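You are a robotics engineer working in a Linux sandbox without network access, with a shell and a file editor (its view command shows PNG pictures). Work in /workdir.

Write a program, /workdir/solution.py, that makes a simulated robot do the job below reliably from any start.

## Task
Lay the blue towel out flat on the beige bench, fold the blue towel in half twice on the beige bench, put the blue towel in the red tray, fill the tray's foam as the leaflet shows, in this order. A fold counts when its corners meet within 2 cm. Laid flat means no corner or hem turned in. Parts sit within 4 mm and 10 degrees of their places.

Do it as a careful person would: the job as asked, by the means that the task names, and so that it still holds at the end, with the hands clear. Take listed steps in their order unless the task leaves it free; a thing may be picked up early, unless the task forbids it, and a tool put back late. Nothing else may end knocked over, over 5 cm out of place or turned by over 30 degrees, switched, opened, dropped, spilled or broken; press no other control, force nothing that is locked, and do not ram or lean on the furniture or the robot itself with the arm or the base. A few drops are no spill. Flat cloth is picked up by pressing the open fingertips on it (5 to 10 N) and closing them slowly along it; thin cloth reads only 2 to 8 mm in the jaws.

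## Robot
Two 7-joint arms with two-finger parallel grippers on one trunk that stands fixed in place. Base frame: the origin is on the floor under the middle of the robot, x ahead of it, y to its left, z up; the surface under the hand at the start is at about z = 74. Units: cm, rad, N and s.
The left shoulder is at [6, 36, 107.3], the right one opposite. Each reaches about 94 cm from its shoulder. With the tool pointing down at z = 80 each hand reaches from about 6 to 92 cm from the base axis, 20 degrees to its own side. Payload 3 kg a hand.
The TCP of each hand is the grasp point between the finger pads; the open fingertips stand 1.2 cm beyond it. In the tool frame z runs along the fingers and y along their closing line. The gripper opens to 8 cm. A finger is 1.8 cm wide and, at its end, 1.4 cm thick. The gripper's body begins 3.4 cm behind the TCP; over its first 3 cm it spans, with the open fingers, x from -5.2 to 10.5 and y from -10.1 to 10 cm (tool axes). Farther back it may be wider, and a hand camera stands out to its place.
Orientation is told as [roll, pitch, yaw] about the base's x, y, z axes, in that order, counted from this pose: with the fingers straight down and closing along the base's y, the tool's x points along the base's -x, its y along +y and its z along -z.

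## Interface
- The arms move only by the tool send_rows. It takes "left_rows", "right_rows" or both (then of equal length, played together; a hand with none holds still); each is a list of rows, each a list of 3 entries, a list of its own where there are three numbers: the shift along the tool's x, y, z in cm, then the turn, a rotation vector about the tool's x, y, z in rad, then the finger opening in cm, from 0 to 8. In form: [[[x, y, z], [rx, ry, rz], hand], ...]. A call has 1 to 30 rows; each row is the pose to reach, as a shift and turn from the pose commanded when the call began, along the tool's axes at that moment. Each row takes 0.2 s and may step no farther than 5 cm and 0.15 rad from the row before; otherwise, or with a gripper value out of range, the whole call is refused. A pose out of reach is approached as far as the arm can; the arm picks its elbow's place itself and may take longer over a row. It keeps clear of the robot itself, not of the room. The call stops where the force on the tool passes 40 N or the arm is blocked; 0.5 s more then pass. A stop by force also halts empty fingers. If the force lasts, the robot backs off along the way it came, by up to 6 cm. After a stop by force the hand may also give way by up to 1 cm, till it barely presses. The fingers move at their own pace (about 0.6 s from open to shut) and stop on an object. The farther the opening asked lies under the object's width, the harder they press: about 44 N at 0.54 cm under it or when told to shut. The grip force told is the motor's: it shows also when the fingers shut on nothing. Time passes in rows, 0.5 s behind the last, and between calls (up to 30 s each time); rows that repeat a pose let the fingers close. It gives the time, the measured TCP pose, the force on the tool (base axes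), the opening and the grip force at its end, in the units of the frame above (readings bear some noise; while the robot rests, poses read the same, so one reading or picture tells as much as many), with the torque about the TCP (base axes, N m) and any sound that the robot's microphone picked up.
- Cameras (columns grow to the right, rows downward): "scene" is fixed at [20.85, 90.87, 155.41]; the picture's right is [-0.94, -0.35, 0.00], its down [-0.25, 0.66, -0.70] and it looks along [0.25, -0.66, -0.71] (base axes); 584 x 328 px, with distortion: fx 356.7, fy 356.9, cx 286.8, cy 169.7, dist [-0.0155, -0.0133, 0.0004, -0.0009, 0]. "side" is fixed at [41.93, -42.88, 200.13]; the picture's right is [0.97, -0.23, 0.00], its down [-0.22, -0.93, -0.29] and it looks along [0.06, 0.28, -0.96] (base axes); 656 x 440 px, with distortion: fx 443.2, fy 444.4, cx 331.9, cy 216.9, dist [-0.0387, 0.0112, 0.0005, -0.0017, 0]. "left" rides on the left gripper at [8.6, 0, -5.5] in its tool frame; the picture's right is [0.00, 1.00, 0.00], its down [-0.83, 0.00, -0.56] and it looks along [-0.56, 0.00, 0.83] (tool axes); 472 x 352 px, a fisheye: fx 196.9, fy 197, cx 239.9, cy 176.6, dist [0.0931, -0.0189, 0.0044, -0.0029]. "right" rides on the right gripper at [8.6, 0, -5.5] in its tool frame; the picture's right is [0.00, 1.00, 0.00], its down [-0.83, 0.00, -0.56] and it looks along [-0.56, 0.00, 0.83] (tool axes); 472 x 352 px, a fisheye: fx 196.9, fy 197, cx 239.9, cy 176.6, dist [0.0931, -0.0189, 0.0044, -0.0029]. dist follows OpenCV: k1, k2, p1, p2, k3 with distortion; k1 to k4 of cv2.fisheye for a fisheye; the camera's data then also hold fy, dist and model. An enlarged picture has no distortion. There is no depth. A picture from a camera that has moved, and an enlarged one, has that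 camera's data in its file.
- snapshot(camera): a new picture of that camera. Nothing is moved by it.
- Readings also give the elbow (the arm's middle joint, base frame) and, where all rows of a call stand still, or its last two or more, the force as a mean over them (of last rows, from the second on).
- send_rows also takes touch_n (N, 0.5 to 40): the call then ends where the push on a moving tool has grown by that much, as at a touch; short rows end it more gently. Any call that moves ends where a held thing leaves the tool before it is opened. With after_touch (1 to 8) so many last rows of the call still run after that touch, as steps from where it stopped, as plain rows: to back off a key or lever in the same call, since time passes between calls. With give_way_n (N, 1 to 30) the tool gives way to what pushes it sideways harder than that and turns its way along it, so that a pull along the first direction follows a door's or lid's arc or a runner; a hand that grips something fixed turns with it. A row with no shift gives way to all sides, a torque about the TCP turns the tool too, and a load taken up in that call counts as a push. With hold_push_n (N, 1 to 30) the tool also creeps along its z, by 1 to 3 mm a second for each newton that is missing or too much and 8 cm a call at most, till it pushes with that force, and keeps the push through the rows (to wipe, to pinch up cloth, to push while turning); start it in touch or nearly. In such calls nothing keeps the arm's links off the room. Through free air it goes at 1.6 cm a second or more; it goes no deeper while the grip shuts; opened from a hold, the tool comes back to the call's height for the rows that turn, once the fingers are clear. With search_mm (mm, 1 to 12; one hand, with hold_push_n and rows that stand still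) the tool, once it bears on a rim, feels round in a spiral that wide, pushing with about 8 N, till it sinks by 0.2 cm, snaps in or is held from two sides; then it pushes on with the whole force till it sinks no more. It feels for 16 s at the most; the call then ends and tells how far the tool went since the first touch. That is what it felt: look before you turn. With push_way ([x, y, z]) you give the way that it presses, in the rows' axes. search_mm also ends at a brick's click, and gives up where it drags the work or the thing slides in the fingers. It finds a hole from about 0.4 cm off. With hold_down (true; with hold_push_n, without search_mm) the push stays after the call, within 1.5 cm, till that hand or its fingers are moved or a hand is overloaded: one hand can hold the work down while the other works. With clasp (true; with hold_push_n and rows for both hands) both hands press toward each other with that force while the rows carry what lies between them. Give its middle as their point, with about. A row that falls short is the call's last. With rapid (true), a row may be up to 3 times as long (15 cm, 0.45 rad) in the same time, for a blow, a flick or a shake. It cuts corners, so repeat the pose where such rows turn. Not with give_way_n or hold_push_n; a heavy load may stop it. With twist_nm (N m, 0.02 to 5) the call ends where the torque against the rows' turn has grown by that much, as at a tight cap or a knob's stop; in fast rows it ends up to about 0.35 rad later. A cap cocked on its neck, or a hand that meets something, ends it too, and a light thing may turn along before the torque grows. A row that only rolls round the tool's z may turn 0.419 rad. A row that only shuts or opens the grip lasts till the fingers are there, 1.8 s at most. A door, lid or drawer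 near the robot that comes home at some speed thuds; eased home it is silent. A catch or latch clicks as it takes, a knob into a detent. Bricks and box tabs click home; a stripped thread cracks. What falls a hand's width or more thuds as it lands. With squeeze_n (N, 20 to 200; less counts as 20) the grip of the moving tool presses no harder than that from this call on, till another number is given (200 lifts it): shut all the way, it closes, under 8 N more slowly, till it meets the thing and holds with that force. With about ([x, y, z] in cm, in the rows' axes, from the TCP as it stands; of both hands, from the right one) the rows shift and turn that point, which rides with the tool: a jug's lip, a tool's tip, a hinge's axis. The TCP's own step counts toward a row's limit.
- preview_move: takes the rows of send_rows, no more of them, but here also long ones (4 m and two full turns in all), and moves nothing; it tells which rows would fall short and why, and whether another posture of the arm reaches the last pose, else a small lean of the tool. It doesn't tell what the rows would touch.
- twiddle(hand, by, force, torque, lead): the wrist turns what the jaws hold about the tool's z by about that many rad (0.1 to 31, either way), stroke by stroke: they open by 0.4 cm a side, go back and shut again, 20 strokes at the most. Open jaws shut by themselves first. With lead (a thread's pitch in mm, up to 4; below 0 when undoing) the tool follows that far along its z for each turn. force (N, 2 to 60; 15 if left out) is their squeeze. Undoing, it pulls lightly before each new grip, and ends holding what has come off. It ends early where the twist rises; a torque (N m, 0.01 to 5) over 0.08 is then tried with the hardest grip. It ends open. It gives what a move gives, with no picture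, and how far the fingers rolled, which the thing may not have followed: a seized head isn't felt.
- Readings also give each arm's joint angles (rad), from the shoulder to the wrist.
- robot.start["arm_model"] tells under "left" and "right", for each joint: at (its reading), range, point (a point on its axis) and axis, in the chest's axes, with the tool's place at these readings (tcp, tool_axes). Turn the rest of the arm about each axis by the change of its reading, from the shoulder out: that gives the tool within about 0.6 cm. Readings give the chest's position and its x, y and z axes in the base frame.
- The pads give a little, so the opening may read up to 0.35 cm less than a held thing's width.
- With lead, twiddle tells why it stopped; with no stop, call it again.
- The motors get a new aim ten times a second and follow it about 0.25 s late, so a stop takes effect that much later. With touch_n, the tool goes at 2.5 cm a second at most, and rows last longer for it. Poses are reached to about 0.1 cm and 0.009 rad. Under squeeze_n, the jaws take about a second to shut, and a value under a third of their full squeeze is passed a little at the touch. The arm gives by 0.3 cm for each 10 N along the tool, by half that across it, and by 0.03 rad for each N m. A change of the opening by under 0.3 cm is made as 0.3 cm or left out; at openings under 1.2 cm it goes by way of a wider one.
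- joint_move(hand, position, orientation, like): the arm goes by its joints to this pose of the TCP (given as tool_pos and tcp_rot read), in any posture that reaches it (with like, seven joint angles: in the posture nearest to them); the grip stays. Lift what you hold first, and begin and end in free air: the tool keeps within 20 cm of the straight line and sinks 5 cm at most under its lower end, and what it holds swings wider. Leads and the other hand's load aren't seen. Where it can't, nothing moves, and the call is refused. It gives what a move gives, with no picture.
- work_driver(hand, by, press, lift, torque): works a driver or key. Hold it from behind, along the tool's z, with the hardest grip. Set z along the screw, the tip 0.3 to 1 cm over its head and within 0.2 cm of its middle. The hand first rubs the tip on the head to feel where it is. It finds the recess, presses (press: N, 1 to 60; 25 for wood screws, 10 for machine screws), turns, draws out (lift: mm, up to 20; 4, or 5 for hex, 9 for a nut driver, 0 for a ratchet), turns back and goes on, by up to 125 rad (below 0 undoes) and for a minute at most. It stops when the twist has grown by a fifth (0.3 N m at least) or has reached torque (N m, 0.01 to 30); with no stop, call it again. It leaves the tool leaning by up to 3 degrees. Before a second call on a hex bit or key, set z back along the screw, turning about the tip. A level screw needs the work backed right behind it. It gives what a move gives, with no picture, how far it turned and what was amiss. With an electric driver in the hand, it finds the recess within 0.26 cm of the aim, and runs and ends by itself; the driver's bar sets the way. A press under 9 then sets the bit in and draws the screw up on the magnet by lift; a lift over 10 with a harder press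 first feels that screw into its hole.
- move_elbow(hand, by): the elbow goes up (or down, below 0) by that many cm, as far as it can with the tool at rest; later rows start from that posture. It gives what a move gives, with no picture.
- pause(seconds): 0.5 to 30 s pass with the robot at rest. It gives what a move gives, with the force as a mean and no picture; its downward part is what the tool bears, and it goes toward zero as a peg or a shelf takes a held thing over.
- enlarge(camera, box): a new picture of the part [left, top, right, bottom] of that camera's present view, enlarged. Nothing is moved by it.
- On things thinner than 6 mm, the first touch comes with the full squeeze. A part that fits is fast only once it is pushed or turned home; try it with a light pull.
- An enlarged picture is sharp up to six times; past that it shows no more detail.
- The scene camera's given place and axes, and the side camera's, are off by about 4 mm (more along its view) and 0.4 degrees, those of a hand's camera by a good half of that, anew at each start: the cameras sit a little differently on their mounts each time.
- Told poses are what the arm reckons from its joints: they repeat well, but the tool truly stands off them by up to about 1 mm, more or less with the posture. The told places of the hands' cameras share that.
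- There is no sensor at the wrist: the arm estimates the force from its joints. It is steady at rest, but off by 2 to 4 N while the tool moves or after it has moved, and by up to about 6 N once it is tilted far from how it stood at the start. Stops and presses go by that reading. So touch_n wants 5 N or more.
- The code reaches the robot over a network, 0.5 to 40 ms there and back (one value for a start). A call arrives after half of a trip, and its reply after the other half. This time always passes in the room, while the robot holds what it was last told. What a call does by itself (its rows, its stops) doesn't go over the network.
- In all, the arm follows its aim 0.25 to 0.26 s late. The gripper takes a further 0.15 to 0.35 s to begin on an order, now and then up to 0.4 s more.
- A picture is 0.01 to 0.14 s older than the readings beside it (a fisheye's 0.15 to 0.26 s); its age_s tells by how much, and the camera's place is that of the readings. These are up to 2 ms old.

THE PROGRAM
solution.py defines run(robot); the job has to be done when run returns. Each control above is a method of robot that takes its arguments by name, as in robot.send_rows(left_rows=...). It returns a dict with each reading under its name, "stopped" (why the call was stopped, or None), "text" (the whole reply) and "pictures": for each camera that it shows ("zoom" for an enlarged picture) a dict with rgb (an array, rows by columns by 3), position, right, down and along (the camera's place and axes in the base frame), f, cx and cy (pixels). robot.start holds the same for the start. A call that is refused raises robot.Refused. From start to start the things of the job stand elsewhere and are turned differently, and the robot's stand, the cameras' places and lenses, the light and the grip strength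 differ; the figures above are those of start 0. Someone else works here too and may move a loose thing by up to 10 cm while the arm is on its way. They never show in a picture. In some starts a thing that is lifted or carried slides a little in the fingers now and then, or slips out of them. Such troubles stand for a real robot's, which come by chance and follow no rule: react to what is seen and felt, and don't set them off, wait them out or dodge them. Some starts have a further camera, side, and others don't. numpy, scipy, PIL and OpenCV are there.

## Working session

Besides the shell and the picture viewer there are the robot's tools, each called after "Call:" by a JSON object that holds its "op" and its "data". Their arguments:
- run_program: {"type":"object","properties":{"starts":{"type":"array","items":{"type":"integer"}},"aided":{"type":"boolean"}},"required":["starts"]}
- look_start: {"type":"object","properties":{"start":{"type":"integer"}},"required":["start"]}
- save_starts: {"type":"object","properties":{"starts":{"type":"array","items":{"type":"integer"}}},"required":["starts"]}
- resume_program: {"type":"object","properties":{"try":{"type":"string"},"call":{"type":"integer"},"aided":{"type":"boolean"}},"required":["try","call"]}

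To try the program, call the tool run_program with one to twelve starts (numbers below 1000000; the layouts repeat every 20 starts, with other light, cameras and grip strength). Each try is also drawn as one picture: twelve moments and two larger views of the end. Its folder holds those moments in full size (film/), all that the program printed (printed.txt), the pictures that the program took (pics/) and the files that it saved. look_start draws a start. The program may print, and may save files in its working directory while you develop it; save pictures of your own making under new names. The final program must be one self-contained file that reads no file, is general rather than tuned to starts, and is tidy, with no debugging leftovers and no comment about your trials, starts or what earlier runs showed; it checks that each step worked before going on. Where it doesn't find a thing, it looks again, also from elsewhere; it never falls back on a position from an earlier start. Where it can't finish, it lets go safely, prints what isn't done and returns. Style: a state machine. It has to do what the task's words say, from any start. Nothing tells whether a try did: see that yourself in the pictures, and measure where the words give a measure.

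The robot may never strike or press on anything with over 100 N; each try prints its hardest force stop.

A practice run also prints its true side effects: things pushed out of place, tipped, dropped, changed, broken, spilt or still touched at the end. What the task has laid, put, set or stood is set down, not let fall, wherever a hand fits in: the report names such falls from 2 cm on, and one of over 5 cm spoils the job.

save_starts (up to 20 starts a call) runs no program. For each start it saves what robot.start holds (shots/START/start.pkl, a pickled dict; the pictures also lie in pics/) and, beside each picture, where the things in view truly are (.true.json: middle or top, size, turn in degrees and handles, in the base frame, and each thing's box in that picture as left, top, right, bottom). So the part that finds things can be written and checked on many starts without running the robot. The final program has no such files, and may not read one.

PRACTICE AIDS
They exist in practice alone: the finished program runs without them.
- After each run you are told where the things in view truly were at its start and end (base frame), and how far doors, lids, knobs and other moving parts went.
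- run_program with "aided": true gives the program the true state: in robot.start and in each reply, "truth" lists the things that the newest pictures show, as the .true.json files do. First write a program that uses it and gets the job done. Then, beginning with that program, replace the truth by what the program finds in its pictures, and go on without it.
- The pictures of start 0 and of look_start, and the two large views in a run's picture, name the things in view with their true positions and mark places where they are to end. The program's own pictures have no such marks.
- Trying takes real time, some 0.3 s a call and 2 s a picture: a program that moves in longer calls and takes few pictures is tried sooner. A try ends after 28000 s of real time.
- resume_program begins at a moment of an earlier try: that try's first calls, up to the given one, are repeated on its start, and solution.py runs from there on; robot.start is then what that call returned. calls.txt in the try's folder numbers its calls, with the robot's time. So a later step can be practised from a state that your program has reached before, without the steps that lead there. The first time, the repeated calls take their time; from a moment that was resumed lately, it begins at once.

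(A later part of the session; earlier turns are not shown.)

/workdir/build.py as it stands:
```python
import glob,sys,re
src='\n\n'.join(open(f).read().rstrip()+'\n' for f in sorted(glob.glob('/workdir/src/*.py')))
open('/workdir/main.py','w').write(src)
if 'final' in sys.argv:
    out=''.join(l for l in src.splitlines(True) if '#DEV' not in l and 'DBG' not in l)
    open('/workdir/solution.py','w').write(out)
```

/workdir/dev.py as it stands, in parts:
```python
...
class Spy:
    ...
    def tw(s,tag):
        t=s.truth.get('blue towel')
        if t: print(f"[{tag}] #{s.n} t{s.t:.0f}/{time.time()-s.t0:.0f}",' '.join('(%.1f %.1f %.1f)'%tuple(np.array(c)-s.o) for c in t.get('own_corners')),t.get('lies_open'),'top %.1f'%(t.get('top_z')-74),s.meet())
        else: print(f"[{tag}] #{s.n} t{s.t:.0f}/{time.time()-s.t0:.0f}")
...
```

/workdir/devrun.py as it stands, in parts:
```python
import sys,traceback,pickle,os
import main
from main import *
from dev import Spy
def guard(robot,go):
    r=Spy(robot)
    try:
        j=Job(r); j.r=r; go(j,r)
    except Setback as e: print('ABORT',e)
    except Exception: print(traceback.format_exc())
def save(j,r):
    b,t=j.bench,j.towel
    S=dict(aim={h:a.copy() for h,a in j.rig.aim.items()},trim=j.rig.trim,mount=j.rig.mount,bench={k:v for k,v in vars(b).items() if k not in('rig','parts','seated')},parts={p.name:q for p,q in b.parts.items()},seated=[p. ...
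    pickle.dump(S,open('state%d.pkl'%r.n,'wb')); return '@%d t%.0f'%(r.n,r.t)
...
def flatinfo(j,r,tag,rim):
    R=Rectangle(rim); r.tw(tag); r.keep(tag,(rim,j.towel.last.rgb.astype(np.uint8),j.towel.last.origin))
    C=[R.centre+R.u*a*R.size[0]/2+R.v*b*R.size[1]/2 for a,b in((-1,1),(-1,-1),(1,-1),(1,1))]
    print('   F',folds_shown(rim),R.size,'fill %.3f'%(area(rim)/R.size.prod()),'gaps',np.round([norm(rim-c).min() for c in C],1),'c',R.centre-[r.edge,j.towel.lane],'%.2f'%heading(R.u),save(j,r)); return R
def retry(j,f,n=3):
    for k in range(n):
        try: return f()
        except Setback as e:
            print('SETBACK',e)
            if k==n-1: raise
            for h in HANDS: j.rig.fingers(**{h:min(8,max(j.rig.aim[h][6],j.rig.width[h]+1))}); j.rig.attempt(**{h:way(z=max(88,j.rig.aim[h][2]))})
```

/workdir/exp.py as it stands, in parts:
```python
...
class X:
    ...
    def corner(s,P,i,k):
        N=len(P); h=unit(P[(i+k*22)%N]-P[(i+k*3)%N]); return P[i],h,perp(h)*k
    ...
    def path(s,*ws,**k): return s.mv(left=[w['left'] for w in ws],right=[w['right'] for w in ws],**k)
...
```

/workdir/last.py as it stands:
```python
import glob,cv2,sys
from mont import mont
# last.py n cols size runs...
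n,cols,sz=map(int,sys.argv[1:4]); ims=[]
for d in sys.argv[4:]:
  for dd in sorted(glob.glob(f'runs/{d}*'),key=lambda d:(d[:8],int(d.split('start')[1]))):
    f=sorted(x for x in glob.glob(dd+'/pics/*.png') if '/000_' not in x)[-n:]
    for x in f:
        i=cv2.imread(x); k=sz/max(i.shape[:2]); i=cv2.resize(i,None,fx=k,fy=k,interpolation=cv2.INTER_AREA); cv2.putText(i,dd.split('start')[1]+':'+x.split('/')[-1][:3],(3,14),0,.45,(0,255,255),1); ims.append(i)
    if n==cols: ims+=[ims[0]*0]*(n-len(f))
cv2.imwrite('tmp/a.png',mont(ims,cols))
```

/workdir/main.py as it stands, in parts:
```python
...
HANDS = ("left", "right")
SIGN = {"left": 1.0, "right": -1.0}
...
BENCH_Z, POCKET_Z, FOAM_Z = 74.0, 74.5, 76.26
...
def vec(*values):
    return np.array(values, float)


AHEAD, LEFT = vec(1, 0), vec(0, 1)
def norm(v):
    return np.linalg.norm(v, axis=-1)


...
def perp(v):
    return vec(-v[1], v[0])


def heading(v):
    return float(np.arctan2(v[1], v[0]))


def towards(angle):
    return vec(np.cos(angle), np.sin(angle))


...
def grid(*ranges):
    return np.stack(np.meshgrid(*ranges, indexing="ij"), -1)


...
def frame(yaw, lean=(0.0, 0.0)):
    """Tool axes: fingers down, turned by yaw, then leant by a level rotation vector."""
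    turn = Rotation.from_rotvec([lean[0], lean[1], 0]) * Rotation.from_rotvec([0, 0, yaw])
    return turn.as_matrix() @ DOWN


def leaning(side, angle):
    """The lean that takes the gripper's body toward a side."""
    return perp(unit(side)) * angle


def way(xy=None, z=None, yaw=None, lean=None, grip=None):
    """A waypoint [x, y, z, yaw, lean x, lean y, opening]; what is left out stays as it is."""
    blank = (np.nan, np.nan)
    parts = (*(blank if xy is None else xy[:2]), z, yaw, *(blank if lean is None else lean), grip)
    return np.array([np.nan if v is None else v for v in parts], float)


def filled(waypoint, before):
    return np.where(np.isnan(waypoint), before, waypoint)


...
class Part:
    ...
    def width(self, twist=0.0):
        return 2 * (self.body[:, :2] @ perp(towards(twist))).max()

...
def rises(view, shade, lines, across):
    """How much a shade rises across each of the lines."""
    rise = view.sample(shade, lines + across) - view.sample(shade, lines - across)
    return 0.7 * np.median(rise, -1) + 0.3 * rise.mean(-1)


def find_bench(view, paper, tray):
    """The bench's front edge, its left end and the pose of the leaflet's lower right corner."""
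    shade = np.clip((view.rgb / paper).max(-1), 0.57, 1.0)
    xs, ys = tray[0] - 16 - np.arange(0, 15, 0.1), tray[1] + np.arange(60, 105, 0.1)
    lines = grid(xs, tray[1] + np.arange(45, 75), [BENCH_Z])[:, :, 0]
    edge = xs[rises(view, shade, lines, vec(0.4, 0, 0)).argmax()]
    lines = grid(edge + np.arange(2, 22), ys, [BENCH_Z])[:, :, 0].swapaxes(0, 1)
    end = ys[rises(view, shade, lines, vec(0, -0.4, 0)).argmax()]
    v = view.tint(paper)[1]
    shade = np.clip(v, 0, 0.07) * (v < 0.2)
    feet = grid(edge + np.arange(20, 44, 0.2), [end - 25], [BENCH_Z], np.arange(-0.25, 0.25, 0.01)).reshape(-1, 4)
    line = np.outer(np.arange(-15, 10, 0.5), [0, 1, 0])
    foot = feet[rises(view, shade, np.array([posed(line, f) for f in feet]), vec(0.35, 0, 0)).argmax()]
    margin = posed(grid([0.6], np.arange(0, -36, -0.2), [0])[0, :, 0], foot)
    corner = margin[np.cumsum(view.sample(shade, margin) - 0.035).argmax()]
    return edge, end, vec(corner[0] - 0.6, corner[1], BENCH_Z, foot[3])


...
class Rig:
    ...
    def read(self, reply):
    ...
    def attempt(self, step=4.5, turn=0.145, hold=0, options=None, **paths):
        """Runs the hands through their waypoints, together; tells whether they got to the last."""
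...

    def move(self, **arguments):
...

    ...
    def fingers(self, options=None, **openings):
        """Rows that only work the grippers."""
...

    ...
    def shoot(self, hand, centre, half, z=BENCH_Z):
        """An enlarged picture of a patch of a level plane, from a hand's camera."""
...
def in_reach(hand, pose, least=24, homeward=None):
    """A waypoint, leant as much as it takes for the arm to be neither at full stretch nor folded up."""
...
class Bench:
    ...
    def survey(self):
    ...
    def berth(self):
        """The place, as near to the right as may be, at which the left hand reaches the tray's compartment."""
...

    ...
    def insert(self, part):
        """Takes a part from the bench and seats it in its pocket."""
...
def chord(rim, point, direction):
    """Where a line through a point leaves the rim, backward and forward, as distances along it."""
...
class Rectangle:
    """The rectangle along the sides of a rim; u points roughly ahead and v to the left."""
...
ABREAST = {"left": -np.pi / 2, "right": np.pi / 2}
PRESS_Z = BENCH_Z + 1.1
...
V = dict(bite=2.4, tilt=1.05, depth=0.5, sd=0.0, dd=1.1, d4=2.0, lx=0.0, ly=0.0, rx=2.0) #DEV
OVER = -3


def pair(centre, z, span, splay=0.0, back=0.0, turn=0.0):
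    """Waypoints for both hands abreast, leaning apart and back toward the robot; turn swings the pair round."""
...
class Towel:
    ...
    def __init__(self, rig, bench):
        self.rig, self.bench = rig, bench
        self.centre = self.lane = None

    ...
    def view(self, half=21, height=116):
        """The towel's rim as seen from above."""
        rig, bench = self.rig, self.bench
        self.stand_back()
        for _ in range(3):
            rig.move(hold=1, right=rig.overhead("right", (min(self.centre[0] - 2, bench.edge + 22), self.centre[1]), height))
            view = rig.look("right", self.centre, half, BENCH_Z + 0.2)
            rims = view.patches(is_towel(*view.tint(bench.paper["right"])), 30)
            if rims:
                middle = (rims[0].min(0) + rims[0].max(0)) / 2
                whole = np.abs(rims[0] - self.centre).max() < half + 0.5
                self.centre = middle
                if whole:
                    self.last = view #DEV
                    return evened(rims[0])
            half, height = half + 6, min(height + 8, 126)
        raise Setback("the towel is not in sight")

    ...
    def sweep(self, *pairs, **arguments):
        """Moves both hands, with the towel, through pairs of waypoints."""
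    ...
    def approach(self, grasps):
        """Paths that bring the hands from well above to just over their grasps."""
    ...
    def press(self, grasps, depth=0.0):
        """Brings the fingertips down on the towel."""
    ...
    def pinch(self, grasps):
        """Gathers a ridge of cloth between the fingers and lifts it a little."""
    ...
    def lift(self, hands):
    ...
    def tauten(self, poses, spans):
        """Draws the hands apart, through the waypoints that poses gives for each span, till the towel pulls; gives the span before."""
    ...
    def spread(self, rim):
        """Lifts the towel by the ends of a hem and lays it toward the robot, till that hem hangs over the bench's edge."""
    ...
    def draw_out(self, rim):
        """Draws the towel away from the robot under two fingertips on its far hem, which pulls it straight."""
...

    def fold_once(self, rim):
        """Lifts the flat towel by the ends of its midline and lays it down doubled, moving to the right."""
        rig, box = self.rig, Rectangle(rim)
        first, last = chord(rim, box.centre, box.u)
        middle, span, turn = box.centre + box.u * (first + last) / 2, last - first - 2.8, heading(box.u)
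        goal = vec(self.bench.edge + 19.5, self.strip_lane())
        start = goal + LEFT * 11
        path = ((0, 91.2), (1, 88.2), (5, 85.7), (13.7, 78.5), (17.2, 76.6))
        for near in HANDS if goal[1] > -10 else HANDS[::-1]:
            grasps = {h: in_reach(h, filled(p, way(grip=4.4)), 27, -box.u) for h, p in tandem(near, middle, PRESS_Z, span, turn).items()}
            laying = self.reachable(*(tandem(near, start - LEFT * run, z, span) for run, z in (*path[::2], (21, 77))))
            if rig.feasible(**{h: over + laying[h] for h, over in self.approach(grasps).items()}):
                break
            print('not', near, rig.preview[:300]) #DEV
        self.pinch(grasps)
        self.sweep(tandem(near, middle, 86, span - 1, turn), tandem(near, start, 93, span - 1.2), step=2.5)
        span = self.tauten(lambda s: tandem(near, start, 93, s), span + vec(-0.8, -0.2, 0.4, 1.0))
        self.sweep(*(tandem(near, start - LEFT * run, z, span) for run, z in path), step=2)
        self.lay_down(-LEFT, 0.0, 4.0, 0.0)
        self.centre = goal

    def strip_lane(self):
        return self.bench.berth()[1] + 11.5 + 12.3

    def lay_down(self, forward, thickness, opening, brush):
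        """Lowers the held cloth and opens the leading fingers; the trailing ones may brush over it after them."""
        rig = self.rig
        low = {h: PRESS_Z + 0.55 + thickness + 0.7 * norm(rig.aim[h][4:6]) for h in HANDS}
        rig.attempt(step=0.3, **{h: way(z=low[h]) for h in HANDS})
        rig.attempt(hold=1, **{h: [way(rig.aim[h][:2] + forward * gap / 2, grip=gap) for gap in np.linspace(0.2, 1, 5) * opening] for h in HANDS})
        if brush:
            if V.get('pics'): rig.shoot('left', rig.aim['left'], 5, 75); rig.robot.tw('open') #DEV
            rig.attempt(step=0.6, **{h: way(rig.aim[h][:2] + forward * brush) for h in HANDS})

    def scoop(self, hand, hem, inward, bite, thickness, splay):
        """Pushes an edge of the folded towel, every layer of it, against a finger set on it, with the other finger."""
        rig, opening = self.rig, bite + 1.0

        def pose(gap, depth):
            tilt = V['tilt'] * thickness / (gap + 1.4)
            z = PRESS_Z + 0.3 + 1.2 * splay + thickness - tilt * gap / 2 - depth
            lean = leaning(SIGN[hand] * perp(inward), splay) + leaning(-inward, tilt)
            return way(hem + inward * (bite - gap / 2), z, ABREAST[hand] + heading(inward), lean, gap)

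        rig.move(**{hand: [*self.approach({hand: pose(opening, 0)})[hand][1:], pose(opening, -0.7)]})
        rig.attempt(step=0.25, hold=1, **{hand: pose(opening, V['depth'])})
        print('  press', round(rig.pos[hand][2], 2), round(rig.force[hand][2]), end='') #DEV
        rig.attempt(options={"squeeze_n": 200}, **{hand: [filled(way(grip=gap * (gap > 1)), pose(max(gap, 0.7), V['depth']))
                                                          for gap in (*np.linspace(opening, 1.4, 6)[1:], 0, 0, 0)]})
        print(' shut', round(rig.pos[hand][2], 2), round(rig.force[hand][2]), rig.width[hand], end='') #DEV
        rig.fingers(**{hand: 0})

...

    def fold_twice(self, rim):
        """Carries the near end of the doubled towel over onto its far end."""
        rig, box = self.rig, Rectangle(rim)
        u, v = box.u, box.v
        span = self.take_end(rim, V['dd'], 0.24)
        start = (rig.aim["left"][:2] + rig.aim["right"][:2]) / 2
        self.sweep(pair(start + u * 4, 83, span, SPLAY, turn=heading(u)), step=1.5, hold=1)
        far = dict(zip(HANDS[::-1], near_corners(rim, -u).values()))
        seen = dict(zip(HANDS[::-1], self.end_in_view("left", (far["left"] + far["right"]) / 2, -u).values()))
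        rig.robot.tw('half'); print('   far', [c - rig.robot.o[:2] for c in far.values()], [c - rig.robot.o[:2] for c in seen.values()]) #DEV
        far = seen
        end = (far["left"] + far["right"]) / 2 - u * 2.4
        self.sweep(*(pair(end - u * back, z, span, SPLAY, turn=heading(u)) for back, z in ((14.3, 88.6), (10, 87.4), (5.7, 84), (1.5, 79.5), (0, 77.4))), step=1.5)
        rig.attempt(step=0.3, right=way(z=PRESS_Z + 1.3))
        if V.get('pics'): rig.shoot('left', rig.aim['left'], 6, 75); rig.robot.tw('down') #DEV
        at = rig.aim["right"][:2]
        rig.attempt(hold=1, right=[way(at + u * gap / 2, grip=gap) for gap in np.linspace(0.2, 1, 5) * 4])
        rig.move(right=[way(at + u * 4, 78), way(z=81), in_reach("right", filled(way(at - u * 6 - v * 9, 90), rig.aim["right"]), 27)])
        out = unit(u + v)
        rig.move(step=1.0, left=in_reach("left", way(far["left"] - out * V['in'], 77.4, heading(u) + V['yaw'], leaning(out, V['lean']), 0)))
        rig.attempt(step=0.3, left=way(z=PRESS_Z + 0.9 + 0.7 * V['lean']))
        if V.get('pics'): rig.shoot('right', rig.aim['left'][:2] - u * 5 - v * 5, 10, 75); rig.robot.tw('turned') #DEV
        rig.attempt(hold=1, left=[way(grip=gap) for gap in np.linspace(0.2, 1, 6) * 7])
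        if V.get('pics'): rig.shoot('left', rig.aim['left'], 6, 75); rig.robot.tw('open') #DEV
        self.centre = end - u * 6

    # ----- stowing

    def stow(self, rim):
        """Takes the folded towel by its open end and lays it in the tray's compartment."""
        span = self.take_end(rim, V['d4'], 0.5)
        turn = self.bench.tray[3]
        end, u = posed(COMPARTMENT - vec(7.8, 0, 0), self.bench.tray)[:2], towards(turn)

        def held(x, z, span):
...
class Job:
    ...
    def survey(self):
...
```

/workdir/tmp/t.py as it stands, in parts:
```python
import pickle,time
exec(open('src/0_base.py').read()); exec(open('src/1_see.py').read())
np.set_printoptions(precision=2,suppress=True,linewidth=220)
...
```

View /workdir/tmp/a.png

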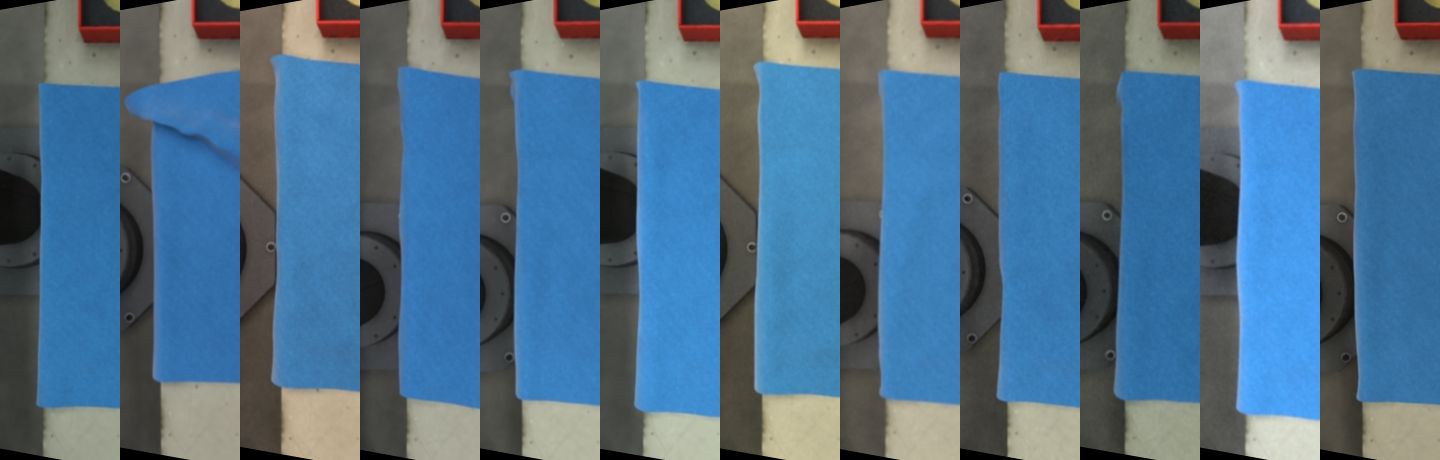

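```bash
cd /workdir; cp src/4_towel.py tmp/4_towel_twist.py; python - <<'E'
s=open('src/4_towel.py').read()
z=open('tmp/4_towel_zigzag.py').read()
i=s.index('    def fold_once(self'); k=s.index('    def scoop(self')
s=s[:i]+'''    def fold_once(self, rim):
        """Lifts the flat towel by the ends of its midline and lays it down doubled, with its open side jutting over the bench's edge."""
        bench, box = self.bench, Rectangle(rim)
        bench.edge = find_edge(self.scene, bench.paper["right"], bench.edge + 1.5, 3, self.lane + np.arange(-18, 18))
        right, left = chord(rim, box.centre, box.v)
        middle, span, turn = box.centre + box.v * (left + right) / 2, left - right - 2.8, heading(box.u)
        self.pinch({h: filled(p, way(grip=4.4)) for h, p in pair(middle, PRESS_Z, span, turn=turn).items()})
        self.sweep(pair(middle, 86, span - 1, turn=turn), pair(middle - AHEAD * 5, 93, span - 1.2), step=2.5)
        span = self.tauten(lambda s: pair(middle - AHEAD * 5, 93, s), span + vec(-0.8, -0.2, 0.4, 1.0))
        start = vec(bench.edge - V['jut'] - 2.7, self.lane)
        self.sweep(pair(start, 93, span), step=2.5, hold=2)
        self.sweep(*(pair(start + AHEAD * run, z, span) for run, z in TRAIL), step=2)
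        self.lay_down(AHEAD, 0.0)
        self.centre = vec(bench.edge + 7.3, self.lane)

    def lay_down(self, forward, thickness, opening=4.0):
        """Lowers the held cloth and opens the leading fingers."""
        rig = self.rig
        low = {h: PRESS_Z + 0.55 + thickness + 0.7 * norm(rig.aim[h][4:6]) for h in HANDS}
        rig.attempt(step=0.3, **{h: way(z=low[h]) for h in HANDS})
        lead = {h: forward * abs(forward @ perp(towards(rig.aim[h][3]))) / 2 for h in HANDS}
        rig.attempt(hold=1, **{h: [way(rig.aim[h][:2] + lead[h] * gap, grip=gap) for gap in np.linspace(0.2, 1, 5) * opening] for h in HANDS})

    def nip(self, hand, hem, inward):
        """Takes every layer of a side that juts over the bench's edge: one finger pins it, the other comes from below."""
        rig, bite, lean = self.rig, V['nb'], leaning(-inward, V['nt'])
        yaw = ABREAST[hand] + heading(inward)

        def pose(gap, up):
            pin = vec(*(hem + inward * bite), BENCH_Z + 0.26 + up)
            place = pin - frame(yaw, lean) @ vec(0, SIGN[hand] * gap / 2, 1.2)
            return way(place, place[2], yaw, lean, gap)

        rig.move(**{hand: [*self.approach({hand: pose(bite + 1.3, 0)})[hand][:2], pose(bite + 1.3, 2), pose(bite + 1.3, 0.7)]})
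        rig.attempt(step=0.25, hold=1, **{hand: pose(bite + 1.3, -0.2)})
        print('  nip', rig.pos[hand] - pose(bite + 1.3, 0)[:3], rig.force[hand], end='') #DEV
        if V.get('pics'): rig.shoot('left', hem, 3, 74.5) #DEV
        rig.attempt(options={"squeeze_n": 200}, **{hand: [*(pose(gap, -0.2) for gap in np.linspace(bite + 1.3, 1.3, 6)[1:]),
                                                          *(filled(way(grip=0), pose(0.8, up)) for up in (-0.1, 0, 0.1, 0.2))]})
        print(' shut', rig.force[hand], rig.width[hand], end='') #DEV
        rig.fingers(**{hand: 0})
        if V.get('pics'): rig.shoot('left', hem, 3, 74.5) #DEV

    def fold_twice(self, rim):
        """Lifts the doubled towel by the middles of its open side and its crease and lays it down doubled again, moving to the right."""
        rig, bench, box = self.rig, self.bench, Rectangle(rim)
        hem, crease = (box.centre + box.u * d for d in chord(rim, box.centre, box.u))
        print('  jut %.2f' % (bench.edge - hem[0]), 'edge %.2f' % (bench.edge - rig.robot.edge)) #DEV
        far = way(crease - box.u * 1.2, PRESS_Z, np.pi + heading(box.u), leaning(box.u, 0.25), 4.4)
        rig.move(right=in_reach("right", filled(way(crease + box.u * 4 - box.v * 12, 92), far)))
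        self.nip("left", hem + box.v * V['ns'], box.u)
        rig.move(**self.approach({"right": far}))
        self.press({"right": far})
        rig.fingers({"squeeze_n": 200}, right=[*np.linspace(4.4, 1.4, 5)[1:], 0, 0, 0])
        self.lift(HANDS)
        if V.get('pics'): rig.shoot('left', hem, 5, 76); rig.robot.tw('lifted') #DEV
        grips = {h: rig.aim[h].copy() for h in HANDS}
        span = (grips["right"] - grips["left"])[:2] @ box.u
        start = vec(max(bench.edge + 11, 39), bench.berth()[1] + 11.5 + 30)

        def held(centre, z, span):
            return {h: way(centre - SIGN[h] * AHEAD * span / 2, z, grips[h][3] - heading(box.u), grips[h][4:6]) for h in HANDS}

        self.sweep(held(box.centre + AHEAD * 2, 86, span - 0.6), held(start, 93, span - 0.6), step=2.5)
        span = self.tauten(lambda s: held(start, 93, s), span + vec(-0.6, 0, 0.6, 1.2, 1.8))
        if V.get('pics'): rig.shoot('left', start, 12, 82); rig.robot.tw('hung') #DEV
        self.sweep(*(held(start - LEFT * run, z + 0.4, span) for run, z in TRAIL), step=2)
        self.lay_down(-LEFT, 0.4)
        self.centre = start - LEFT * 11

'''+z[z.index('    def scoop(self'):z.index('    def fold_twice(self')]+z[z.index('    # ----- stowing'):]
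s=s.replace("rx=2.0)","rx=2.0, jut=1.0, nb=2.2, nt=0.38, ns=0.6)").replace("OVER = -3\n","OVER = -3\nTRAIL = ((0, 91.2), (1, 88.2), (5, 85.7), (13.7, 78.5), (17.2, 76.6))\n")
s=s.replace("self.last = view #DEV","self.scene = view").replace("self.centre = self.lane = None","self.centre = self.lane = self.scene = None")
open('src/4_towel.py','w').write(s)
s=open('src/1_see.py').read()
s=s.replace('''def find_bench(view, paper, tray):
    """The bench's front edge, its left end and the pose of the leaflet's lower right corner."""
    shade = np.clip((view.rgb / paper).max(-1), 0.57, 1.0)
    xs, ys = tray[0] - 16 - np.arange(0, 15, 0.1), tray[1] + np.arange(60, 105, 0.1)
    lines = grid(xs, tray[1] + np.arange(45, 75), [BENCH_Z])[:, :, 0]
    edge = xs[rises(view, shade, lines, vec(0.4, 0, 0)).argmax()]
''','''def find_edge(view, paper, farthest, depth, ys):
    """The x of the bench's front edge."""
    shade, xs = np.clip((view.rgb / paper).max(-1), 0.5, 1.0), farthest - np.arange(0, depth, 0.05)
    return xs[rises(view, shade, grid(xs, ys, [BENCH_Z])[:, :, 0], vec(0.2, 0, 0)).argmax()]


def find_bench(view, paper, tray):
    """The bench's front edge, its left end and the pose of the leaflet's lower right corner."""
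    edge = find_edge(view, paper, tray[0] - 16, 15, tray[1] + np.arange(45, 75))
    shade, ys = np.clip((view.rgb / paper).max(-1), 0.57, 1.0), tray[1] + np.arange(60, 105, 0.1)
''')
open('src/1_see.py','w').write(s)
s=open('devrun.py').read().replace('towel.last','towel.scene'); open('devrun.py','w').write(s)
open('solution.py','w').write('''import sys
sys.path.insert(0,'/workdir')
from devrun import *
def run(robot): guard(robot,go)
def go(j,r):
    main.V['pics']=1
    j.survey(); retry(j,j.clear); retry(j,j.make_room); t=j.towel; b=j.bench
    rim=t.view(); r.tw('heap'); print(save(j,r)); t.spread(rim); rim=t.view(); flatinfo(j,r,'laid',rim); t.draw_out(rim); rim=t.view(); flatinfo(j,r,'flat',rim)
    t.fold_once(rim); rim=t.view(); flatinfo(j,r,'fold1',rim)
    t.fold_twice(rim); rim=t.view(13,105); flatinfo(j,r,'fold2',rim)
''')
E
python - <<'E'
import sys; sys.path.insert(0,'/workdir')
import os; os.system('cd /workdir; python build.py')
from main import *
print(frame(-np.pi/2,leaning(-AHEAD,.38)).round(2), frame(np.pi/2,leaning(-AHEAD,.38)).round(2))
E
```

```text
[[-0.    0.93  0.37]
 [ 1.    0.    0.  ]
 [-0.    0.37 -0.93]] [[-0.   -0.93  0.37]
 [-1.    0.   -0.  ]
 [-0.   -0.37 -0.93]]
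```

Call:
{"op": "run_program", "data": {"starts": [173,178,164,171], "aided": true}}

```text
start 173: the program ran to its end; ended at 182 s after 99 calls; force stops 0; side effects: none; picture: runs/057_start173/film.png
truly, at the start (base frame, cm): blue towel middle [61.5, -11.6, 75.9], its own corners [[65.2, -10.1, 74.1], [70.9, -15.6, 75.6], [65.6, -23.0, 75.1], [52.7, -3.4, 74.1]], 31% lying open; beige bench top [59.7, -7.0, 74.0], turned -90.0 degrees; red tray top [63.0, -39.0, 74.4], turned -90.0 degrees; grease tin middle [50.2, 22.5, 75.8], turned 7.0 degrees; oil bottle middle [42.0, 32.1, 78.3], turned -12.0 degrees; threadlock bottle middle [61.6, 21.7, 77.5], turned 20.0 degrees; bit case middle [49.5, 34.5, 76.1], turned -66.0 degrees; earplug case middle [62.0, 33.6, 76.0], turned 24.0 degrees; air coupling middle [41.5, 38.9, 76.1], turned 105.0 degrees; red tray middle [56.5, -39.0, 75.5], turned -90.0 degrees; leaflet middle [75.8, 31.4, 88.3], turned -94.0 degrees
truly, at the end (base frame, cm): blue towel middle [44.5, -5.7, 74.6], its own corners [[35.7, 1.4, 74.1], [35.1, -0.3, 74.2], [35.2, -1.2, 74.1], [39.2, 1.9, 74.1]], 28% lying open; beige bench top [59.7, -7.0, 74.0], turned -90.0 degrees; red tray top [63.1, -45.9, 74.4], turned -90.0 degrees; grease tin middle [50.2, 22.5, 75.8], turned 7.0 degrees; oil bottle middle [42.0, 32.1, 78.3], turned -12.0 degrees; threadlock bottle middle [61.6, 21.7, 77.5], turned 20.0 degrees; bit case middle [49.5, 34.5, 76.1], turned -66.0 degrees; earplug case middle [62.0, 33.6, 76.0], turned 24.0 degrees; air coupling middle [41.5, 38.9, 76.1], turned 105.0 degrees; leaflet middle [75.8, 31.4, 88.3], turned -94.0 degrees

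start 178: the program ran to its end; ended at 248 s after 132 calls; force stops 0; side effects: none; picture: runs/057_start178/film.png
truly, at the start (base frame, cm): blue towel middle [56.2, 10.2, 75.9], its own corners [[58.0, 13.7, 74.1], [65.6, 10.5, 74.1], [64.9, 1.8, 75.0], [44.5, 12.8, 74.1]], 31% lying open; beige bench top [49.7, 13.0, 74.0], turned -90.0 degrees; red tray top [53.0, -19.0, 74.4], turned -90.0 degrees; grease tin middle [40.0, 40.3, 75.8], turned -160.0 degrees; oil bottle middle [32.1, 32.5, 78.3], turned -145.0 degrees; threadlock bottle middle [41.5, 29.6, 77.5], turned -128.0 degrees; bit case middle [37.6, 50.3, 76.1], turned 25.0 degrees; earplug case middle [47.3, 24.6, 76.0], turned 139.0 degrees; air coupling middle [55.1, 56.3, 76.1], turned -89.0 degrees; leaflet middle [66.9, 47.7, 88.3], turned -91.0 degrees; red tray middle [46.5, -19.0, 75.5], turned -90.0 degrees
truly, at the end (base frame, cm): blue towel middle [37.9, 4.0, 74.5], its own corners [[29.5, 12.7, 74.1], [29.4, 9.8, 74.1], [29.0, 8.5, 74.1], [30.7, 13.0, 74.1]], 27% lying open; beige bench top [49.7, 13.0, 74.0], turned -90.0 degrees; red tray top [53.0, -26.0, 74.4], turned -90.0 degrees; grease tin middle [40.0, 40.3, 75.8], turned -160.0 degrees; oil bottle middle [32.4, 63.0, 78.3], turned -72.0 degrees; threadlock bottle middle [50.4, 37.9, 77.5], turned -110.0 degrees; bit case middle [37.6, 50.3, 76.1], turned 25.0 degrees; earplug case middle [48.2, 47.7, 76.0], turned 0.0 degrees; air coupling middle [55.1, 56.3, 76.1], turned -89.0 degrees; leaflet middle [66.9, 47.7, 88.3], turned -91.0 degrees; red tray middle [46.5, -26.0, 75.5], turned -90.0 degrees

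start 164: the program ran to its end; ended at 233 s after 132 calls; force stops 0; side effects: none; picture: runs/057_start164/film.png
truly, at the start (base frame, cm): blue towel middle [71.4, 5.6, 76.0], its own corners [[73.8, 6.3, 74.1], [79.7, -1.6, 75.3], [75.1, -6.2, 75.9], [62.4, 13.8, 77.1]], 29% lying open; beige bench top [69.8, 3.0, 74.0], turned -90.0 degrees; red tray top [73.0, -29.0, 74.4], turned -90.0 degrees; grease tin middle [65.1, 15.6, 75.8], turned -90.0 degrees; oil bottle middle [50.9, 31.8, 78.3], turned -137.0 degrees; threadlock bottle middle [57.0, 46.1, 77.5], turned 121.0 degrees; bit case middle [68.8, 24.3, 76.1], turned -10.0 degrees; earplug case middle [69.6, 30.0, 76.0], turned -17.0 degrees; air coupling middle [62.7, 37.2, 76.1], turned 115.0 degrees; red tray middle [66.5, -29.0, 75.5], turned -90.0 degrees; leaflet middle [86.0, 40.6, 88.3], turned -89.0 degrees
truly, at the end (base frame, cm): blue towel middle [55.8, 4.4, 74.7], its own corners [[48.3, 14.1, 74.1], [48.3, 10.9, 74.1], [46.9, 8.7, 74.1], [48.4, 14.0, 74.3]], 28% lying open; beige bench top [69.8, 3.0, 74.0], turned -90.0 degrees; red tray top [73.0, -35.9, 74.4], turned -90.0 degrees; grease tin middle [67.4, 49.9, 75.8], turned 178.0 degrees; oil bottle middle [50.9, 31.8, 78.3], turned -137.0 degrees; threadlock bottle middle [57.0, 46.1, 77.5], turned 121.0 degrees; bit case middle [72.4, 40.9, 76.1], turned 0.0 degrees; earplug case middle [69.6, 30.0, 76.0], turned -17.0 degrees; air coupling middle [62.7, 37.2, 76.1], turned 115.0 degrees; leaflet middle [86.0, 40.6, 88.3], turned -89.0 degrees

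start 171: the program ran to its end; ended at 135 s after 73 calls; force stops 1, the hardest at 40 N; side effects: shift towel is still touched; picture: runs/057_start171/film.png
truly, at the start (base frame, cm): blue towel middle [54.0, -8.9, 76.1], its own corners [[58.1, -9.2, 74.1], [62.0, -15.4, 75.5], [52.7, -20.8, 74.1], [46.8, 2.0, 74.1]], 31% lying open; beige bench top [54.7, -7.0, 74.0], turned -90.0 degrees; red tray top [58.0, -39.0, 74.4], turned -90.0 degrees; grease tin middle [57.8, 27.8, 75.8], turned -38.0 degrees; oil bottle middle [34.1, 21.8, 78.3], turned 126.0 degrees; threadlock bottle middle [33.4, 8.6, 77.5], turned -24.0 degrees; bit case middle [34.1, 37.1, 76.1], turned -61.0 degrees; earplug case middle [43.2, 28.3, 76.0], turned -23.0 degrees; air coupling middle [44.8, 21.2, 76.1], turned 3.0 degrees; red tray middle [51.5, -39.0, 75.5], turned -90.0 degrees; leaflet middle [71.4, 31.5, 88.3], turned -90.0 degrees
truly, at the end (base frame, cm): blue towel middle [49.2, -15.0, 74.5], its own corners [[65.7, 1.5, 74.2], [63.7, -32.1, 74.1], [34.8, -32.4, 74.1], [32.6, 1.0, 74.1]], 94% lying open; beige bench top [54.7, -7.0, 74.0], turned -90.0 degrees; red tray top [58.0, -45.6, 74.4], turned -90.0 degrees; grease tin middle [57.8, 27.8, 75.8], turned -38.0 degrees; oil bottle middle [34.1, 21.8, 78.3], turned 126.0 degrees; threadlock bottle middle [54.9, 17.9, 77.5], turned -23.0 degrees; bit case middle [34.1, 37.1, 76.1], turned -61.0 degrees; earplug case middle [43.2, 28.3, 76.0], turned -23.0 degrees; air coupling middle [44.8, 21.2, 76.1], turned 3.0 degrees; red tray middle [51.5, -45.6, 75.5], turned -90.0 degrees; leaflet middle [71.4, 31.5, 88.3], turned -90.0 degrees
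```

```bash
cd /workdir; for d in runs/057*; do echo == $d; sed -n '/^\[flat/,$p' $d/log.txt | cut -c1-220; done; python last.py 5 5 380 057
```

```text
== runs/057_start164
[flat] #91 t151/324 (34.8 29.4 0.5) (35.2 -4.1 0.1) (1.5 -4.6 0.1) (1.4 28.9 0.1) 1.0 top 0.5 
   F 0 [33.55 33.17] fill 1.003 gaps [0.2 0.2 0.3 0. ] c [18.04 -0.06] 0.01 @91 t151
  press [(75.4, 8), (75.38, 7)] lifted [0.3, 0.27]
  span 31.4 [2 3 2 8]
[fold1] #108 t188/467 (-2.1 29.2 -0.6) (-2.1 -4.4 0.0) (-2.1 -4.6 0.2) (-2.2 29.0 -0.5) 0.5 top 0.6 meet 0.2
   F 1 [16.44 33.7 ] fill 1.001 gaps [0.5 0.4 0.1 0.1] c [ 5.91 -0.2 ] -0.00 @108 t188
  jut 1.40 edge -0.92
  nip [ 0.05  0.   -0.05] [-0.9  0.9  6.5] shut [-8.1 -3.   3.9] 0.46  press [(75.58, 7)] lifted [0.27, 0.19]
[lifted] #121 t212/549 (-1.5 28.1 0.0) (-2.4 -2.7 0.1) (-1.6 -3.3 0.2) (-1.5 27.9 0.2) 0.45 top 4.8 meet 1.0
  span 14.4 [-1  0  4]
[hung] #126 t218/576 (1.5 32.6 4.7) (1.8 31.9 2.8) (0.8 30.1 5.0) (1.6 33.8 4.9) 0.11 top 19.4 MEET 3.8
[fold2] #132 t232/623 (2.3 31.6 0.1) (2.3 28.4 0.1) (0.9 26.2 0.1) (2.4 31.5 0.3) 0.28 top 3.1 MEET 5.6
   F 2 [17.45 17.85] fill 0.980 gaps [0.7 0.9 1.8 0.2] c [10.17  9.9 ] -0.04 @132 t232
== runs/057_start171
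[flat] #68 t117/262 (34.8 29.5 0.2) (35.0 -3.7 0.1) (1.0 -3.8 0.1) (1.5 29.6 0.1) 1.0 top 0.6 
   F 0 [33.38 33.02] fill 1.000 gaps [0.4 0.2 0.3 0.3] c [18.26  0.16] -0.01 @68 t117
  !!71 stopped in row 5 (right hand):  limit at 40 N
  press [(75.41, 1), (75.41, 3)] lifted [0.0, 0.23]
ABORT a hand missed the towel
== runs/057_start173
[flat] #58 t98/219 (38.1 22.5 0.1) (42.5 -1.4 0.1) (8.8 -5.4 0.1) (6.2 27.9 0.1) 0.92 top 2.0 
   F None [32.89 30.62] fill 0.998 gaps [0.4 0.  0.4 3. ] c [24.   -0.47] 0.10 @58 t98
  press [(75.44, 7), (75.4, 10)] lifted [0.33, 0.23]
  span 28.5 [ 1  0  0 -1]
[fold1] #75 t135/344 (-0.9 30.5 0.1) (-1.8 -3.2 0.1) (-2.0 -3.3 0.2) (-1.4 30.0 0.1) 0.51 top 2.0 meet 0.7
   F 1 [16.59 33.43] fill 0.991 gaps [0.9 0.3 0.2 1.5] c [6.35 1.3 ] 0.00 @75 t135
  jut 1.40 edge -0.55
  nip [ 0.17 -0.18 -0.03] [-1.   1.3  7.7] shut [-10.3   1.3  -2.7] 0.81  press [(75.58, 9)] lifted [0.33, 0.42]
[lifted] #88 t162/454 (-0.6 29.7 0.1) (-1.0 -2.3 0.1) (-0.8 -2.5 0.2) (-0.9 29.1 0.3) 0.44 top 5.1 meet 0.7
  span 14.5 [1 4 7]
[hung] #93 t167/493 (0.1 33.3 5.0) (0.4 32.1 4.2) (-0.1 30.2 5.4) (1.8 34.2 5.6) 0.1 top 19.5 MEET 4.4
[fold2] #99 t182/545 (-0.2 28.9 0.1) (-0.9 27.2 0.2) (-0.8 26.3 0.1) (3.2 29.4 0.1) 0.28 top 2.7 MEET 5.1
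   F 2 [17.21 17.8 ] fill 0.978 gaps [1.8 0.7 0.2 0.6] c [ 8.79 10.08] 0.09 @99 t182
== runs/057_start178
[flat] #91 t168/330 (35.0 28.8 0.2) (35.4 -4.3 0.1) (1.5 -4.6 0.1) (1.6 28.7 0.1) 1.0 top 0.8 
   F 0 [33.49 33.16] fill 0.999 gaps [0.4 0.1 0.3 0.3] c [18.47 -0.02] -0.00 @91 t168
  press [(75.38, 9), (75.41, 8)] lifted [0.23, 0.23]
  span 31.3 [-2 -2 -1  5]
[fold1] #108 t199/462 (-1.9 29.2 -0.1) (-1.7 -4.5 0.1) (-1.8 -4.6 0.3) (-1.9 28.9 0.1) 0.52 top 0.8 meet 0.3
   F 1 [16.66 33.62] fill 0.999 gaps [0.5 0.5 0.1 0.1] c [6.11 0.27] -0.00 @108 t199
  jut 1.70 edge -0.59
  nip [-0.07  0.06  0.  ] [0.5 0.3 5.1] shut [ 0.3 -0.3  0.3] 0.38  press [(75.54, 8)] lifted [0.27, 0.5]
[lifted] #121 t228/582 (-1.4 28.4 0.1) (-0.8 -3.6 0.1) (-0.7 -3.6 0.3) (-1.4 27.9 0.3) 0.45 top 5.1 meet 0.5
  span 14.7 [ 1  4 10]
[hung] #126 t233/624 (1.6 23.6 8.1) (3.8 22.8 3.6) (3.7 18.1 4.5) (2.7 24.9 8.3) 0.11 top 20.1 MEET 6.9
[fold2] #132 t248/688 (3.5 20.2 0.1) (3.4 17.3 0.1) (3.0 16.0 0.1) (4.7 20.5 0.1) 0.27 top 2.6 MEET 4.8
   F 2 [16.62 18.07] fill 0.989 gaps [0.9 0.  0.3 0.6] c [12.24 -0.2 ] 0.12 @132 t248
```

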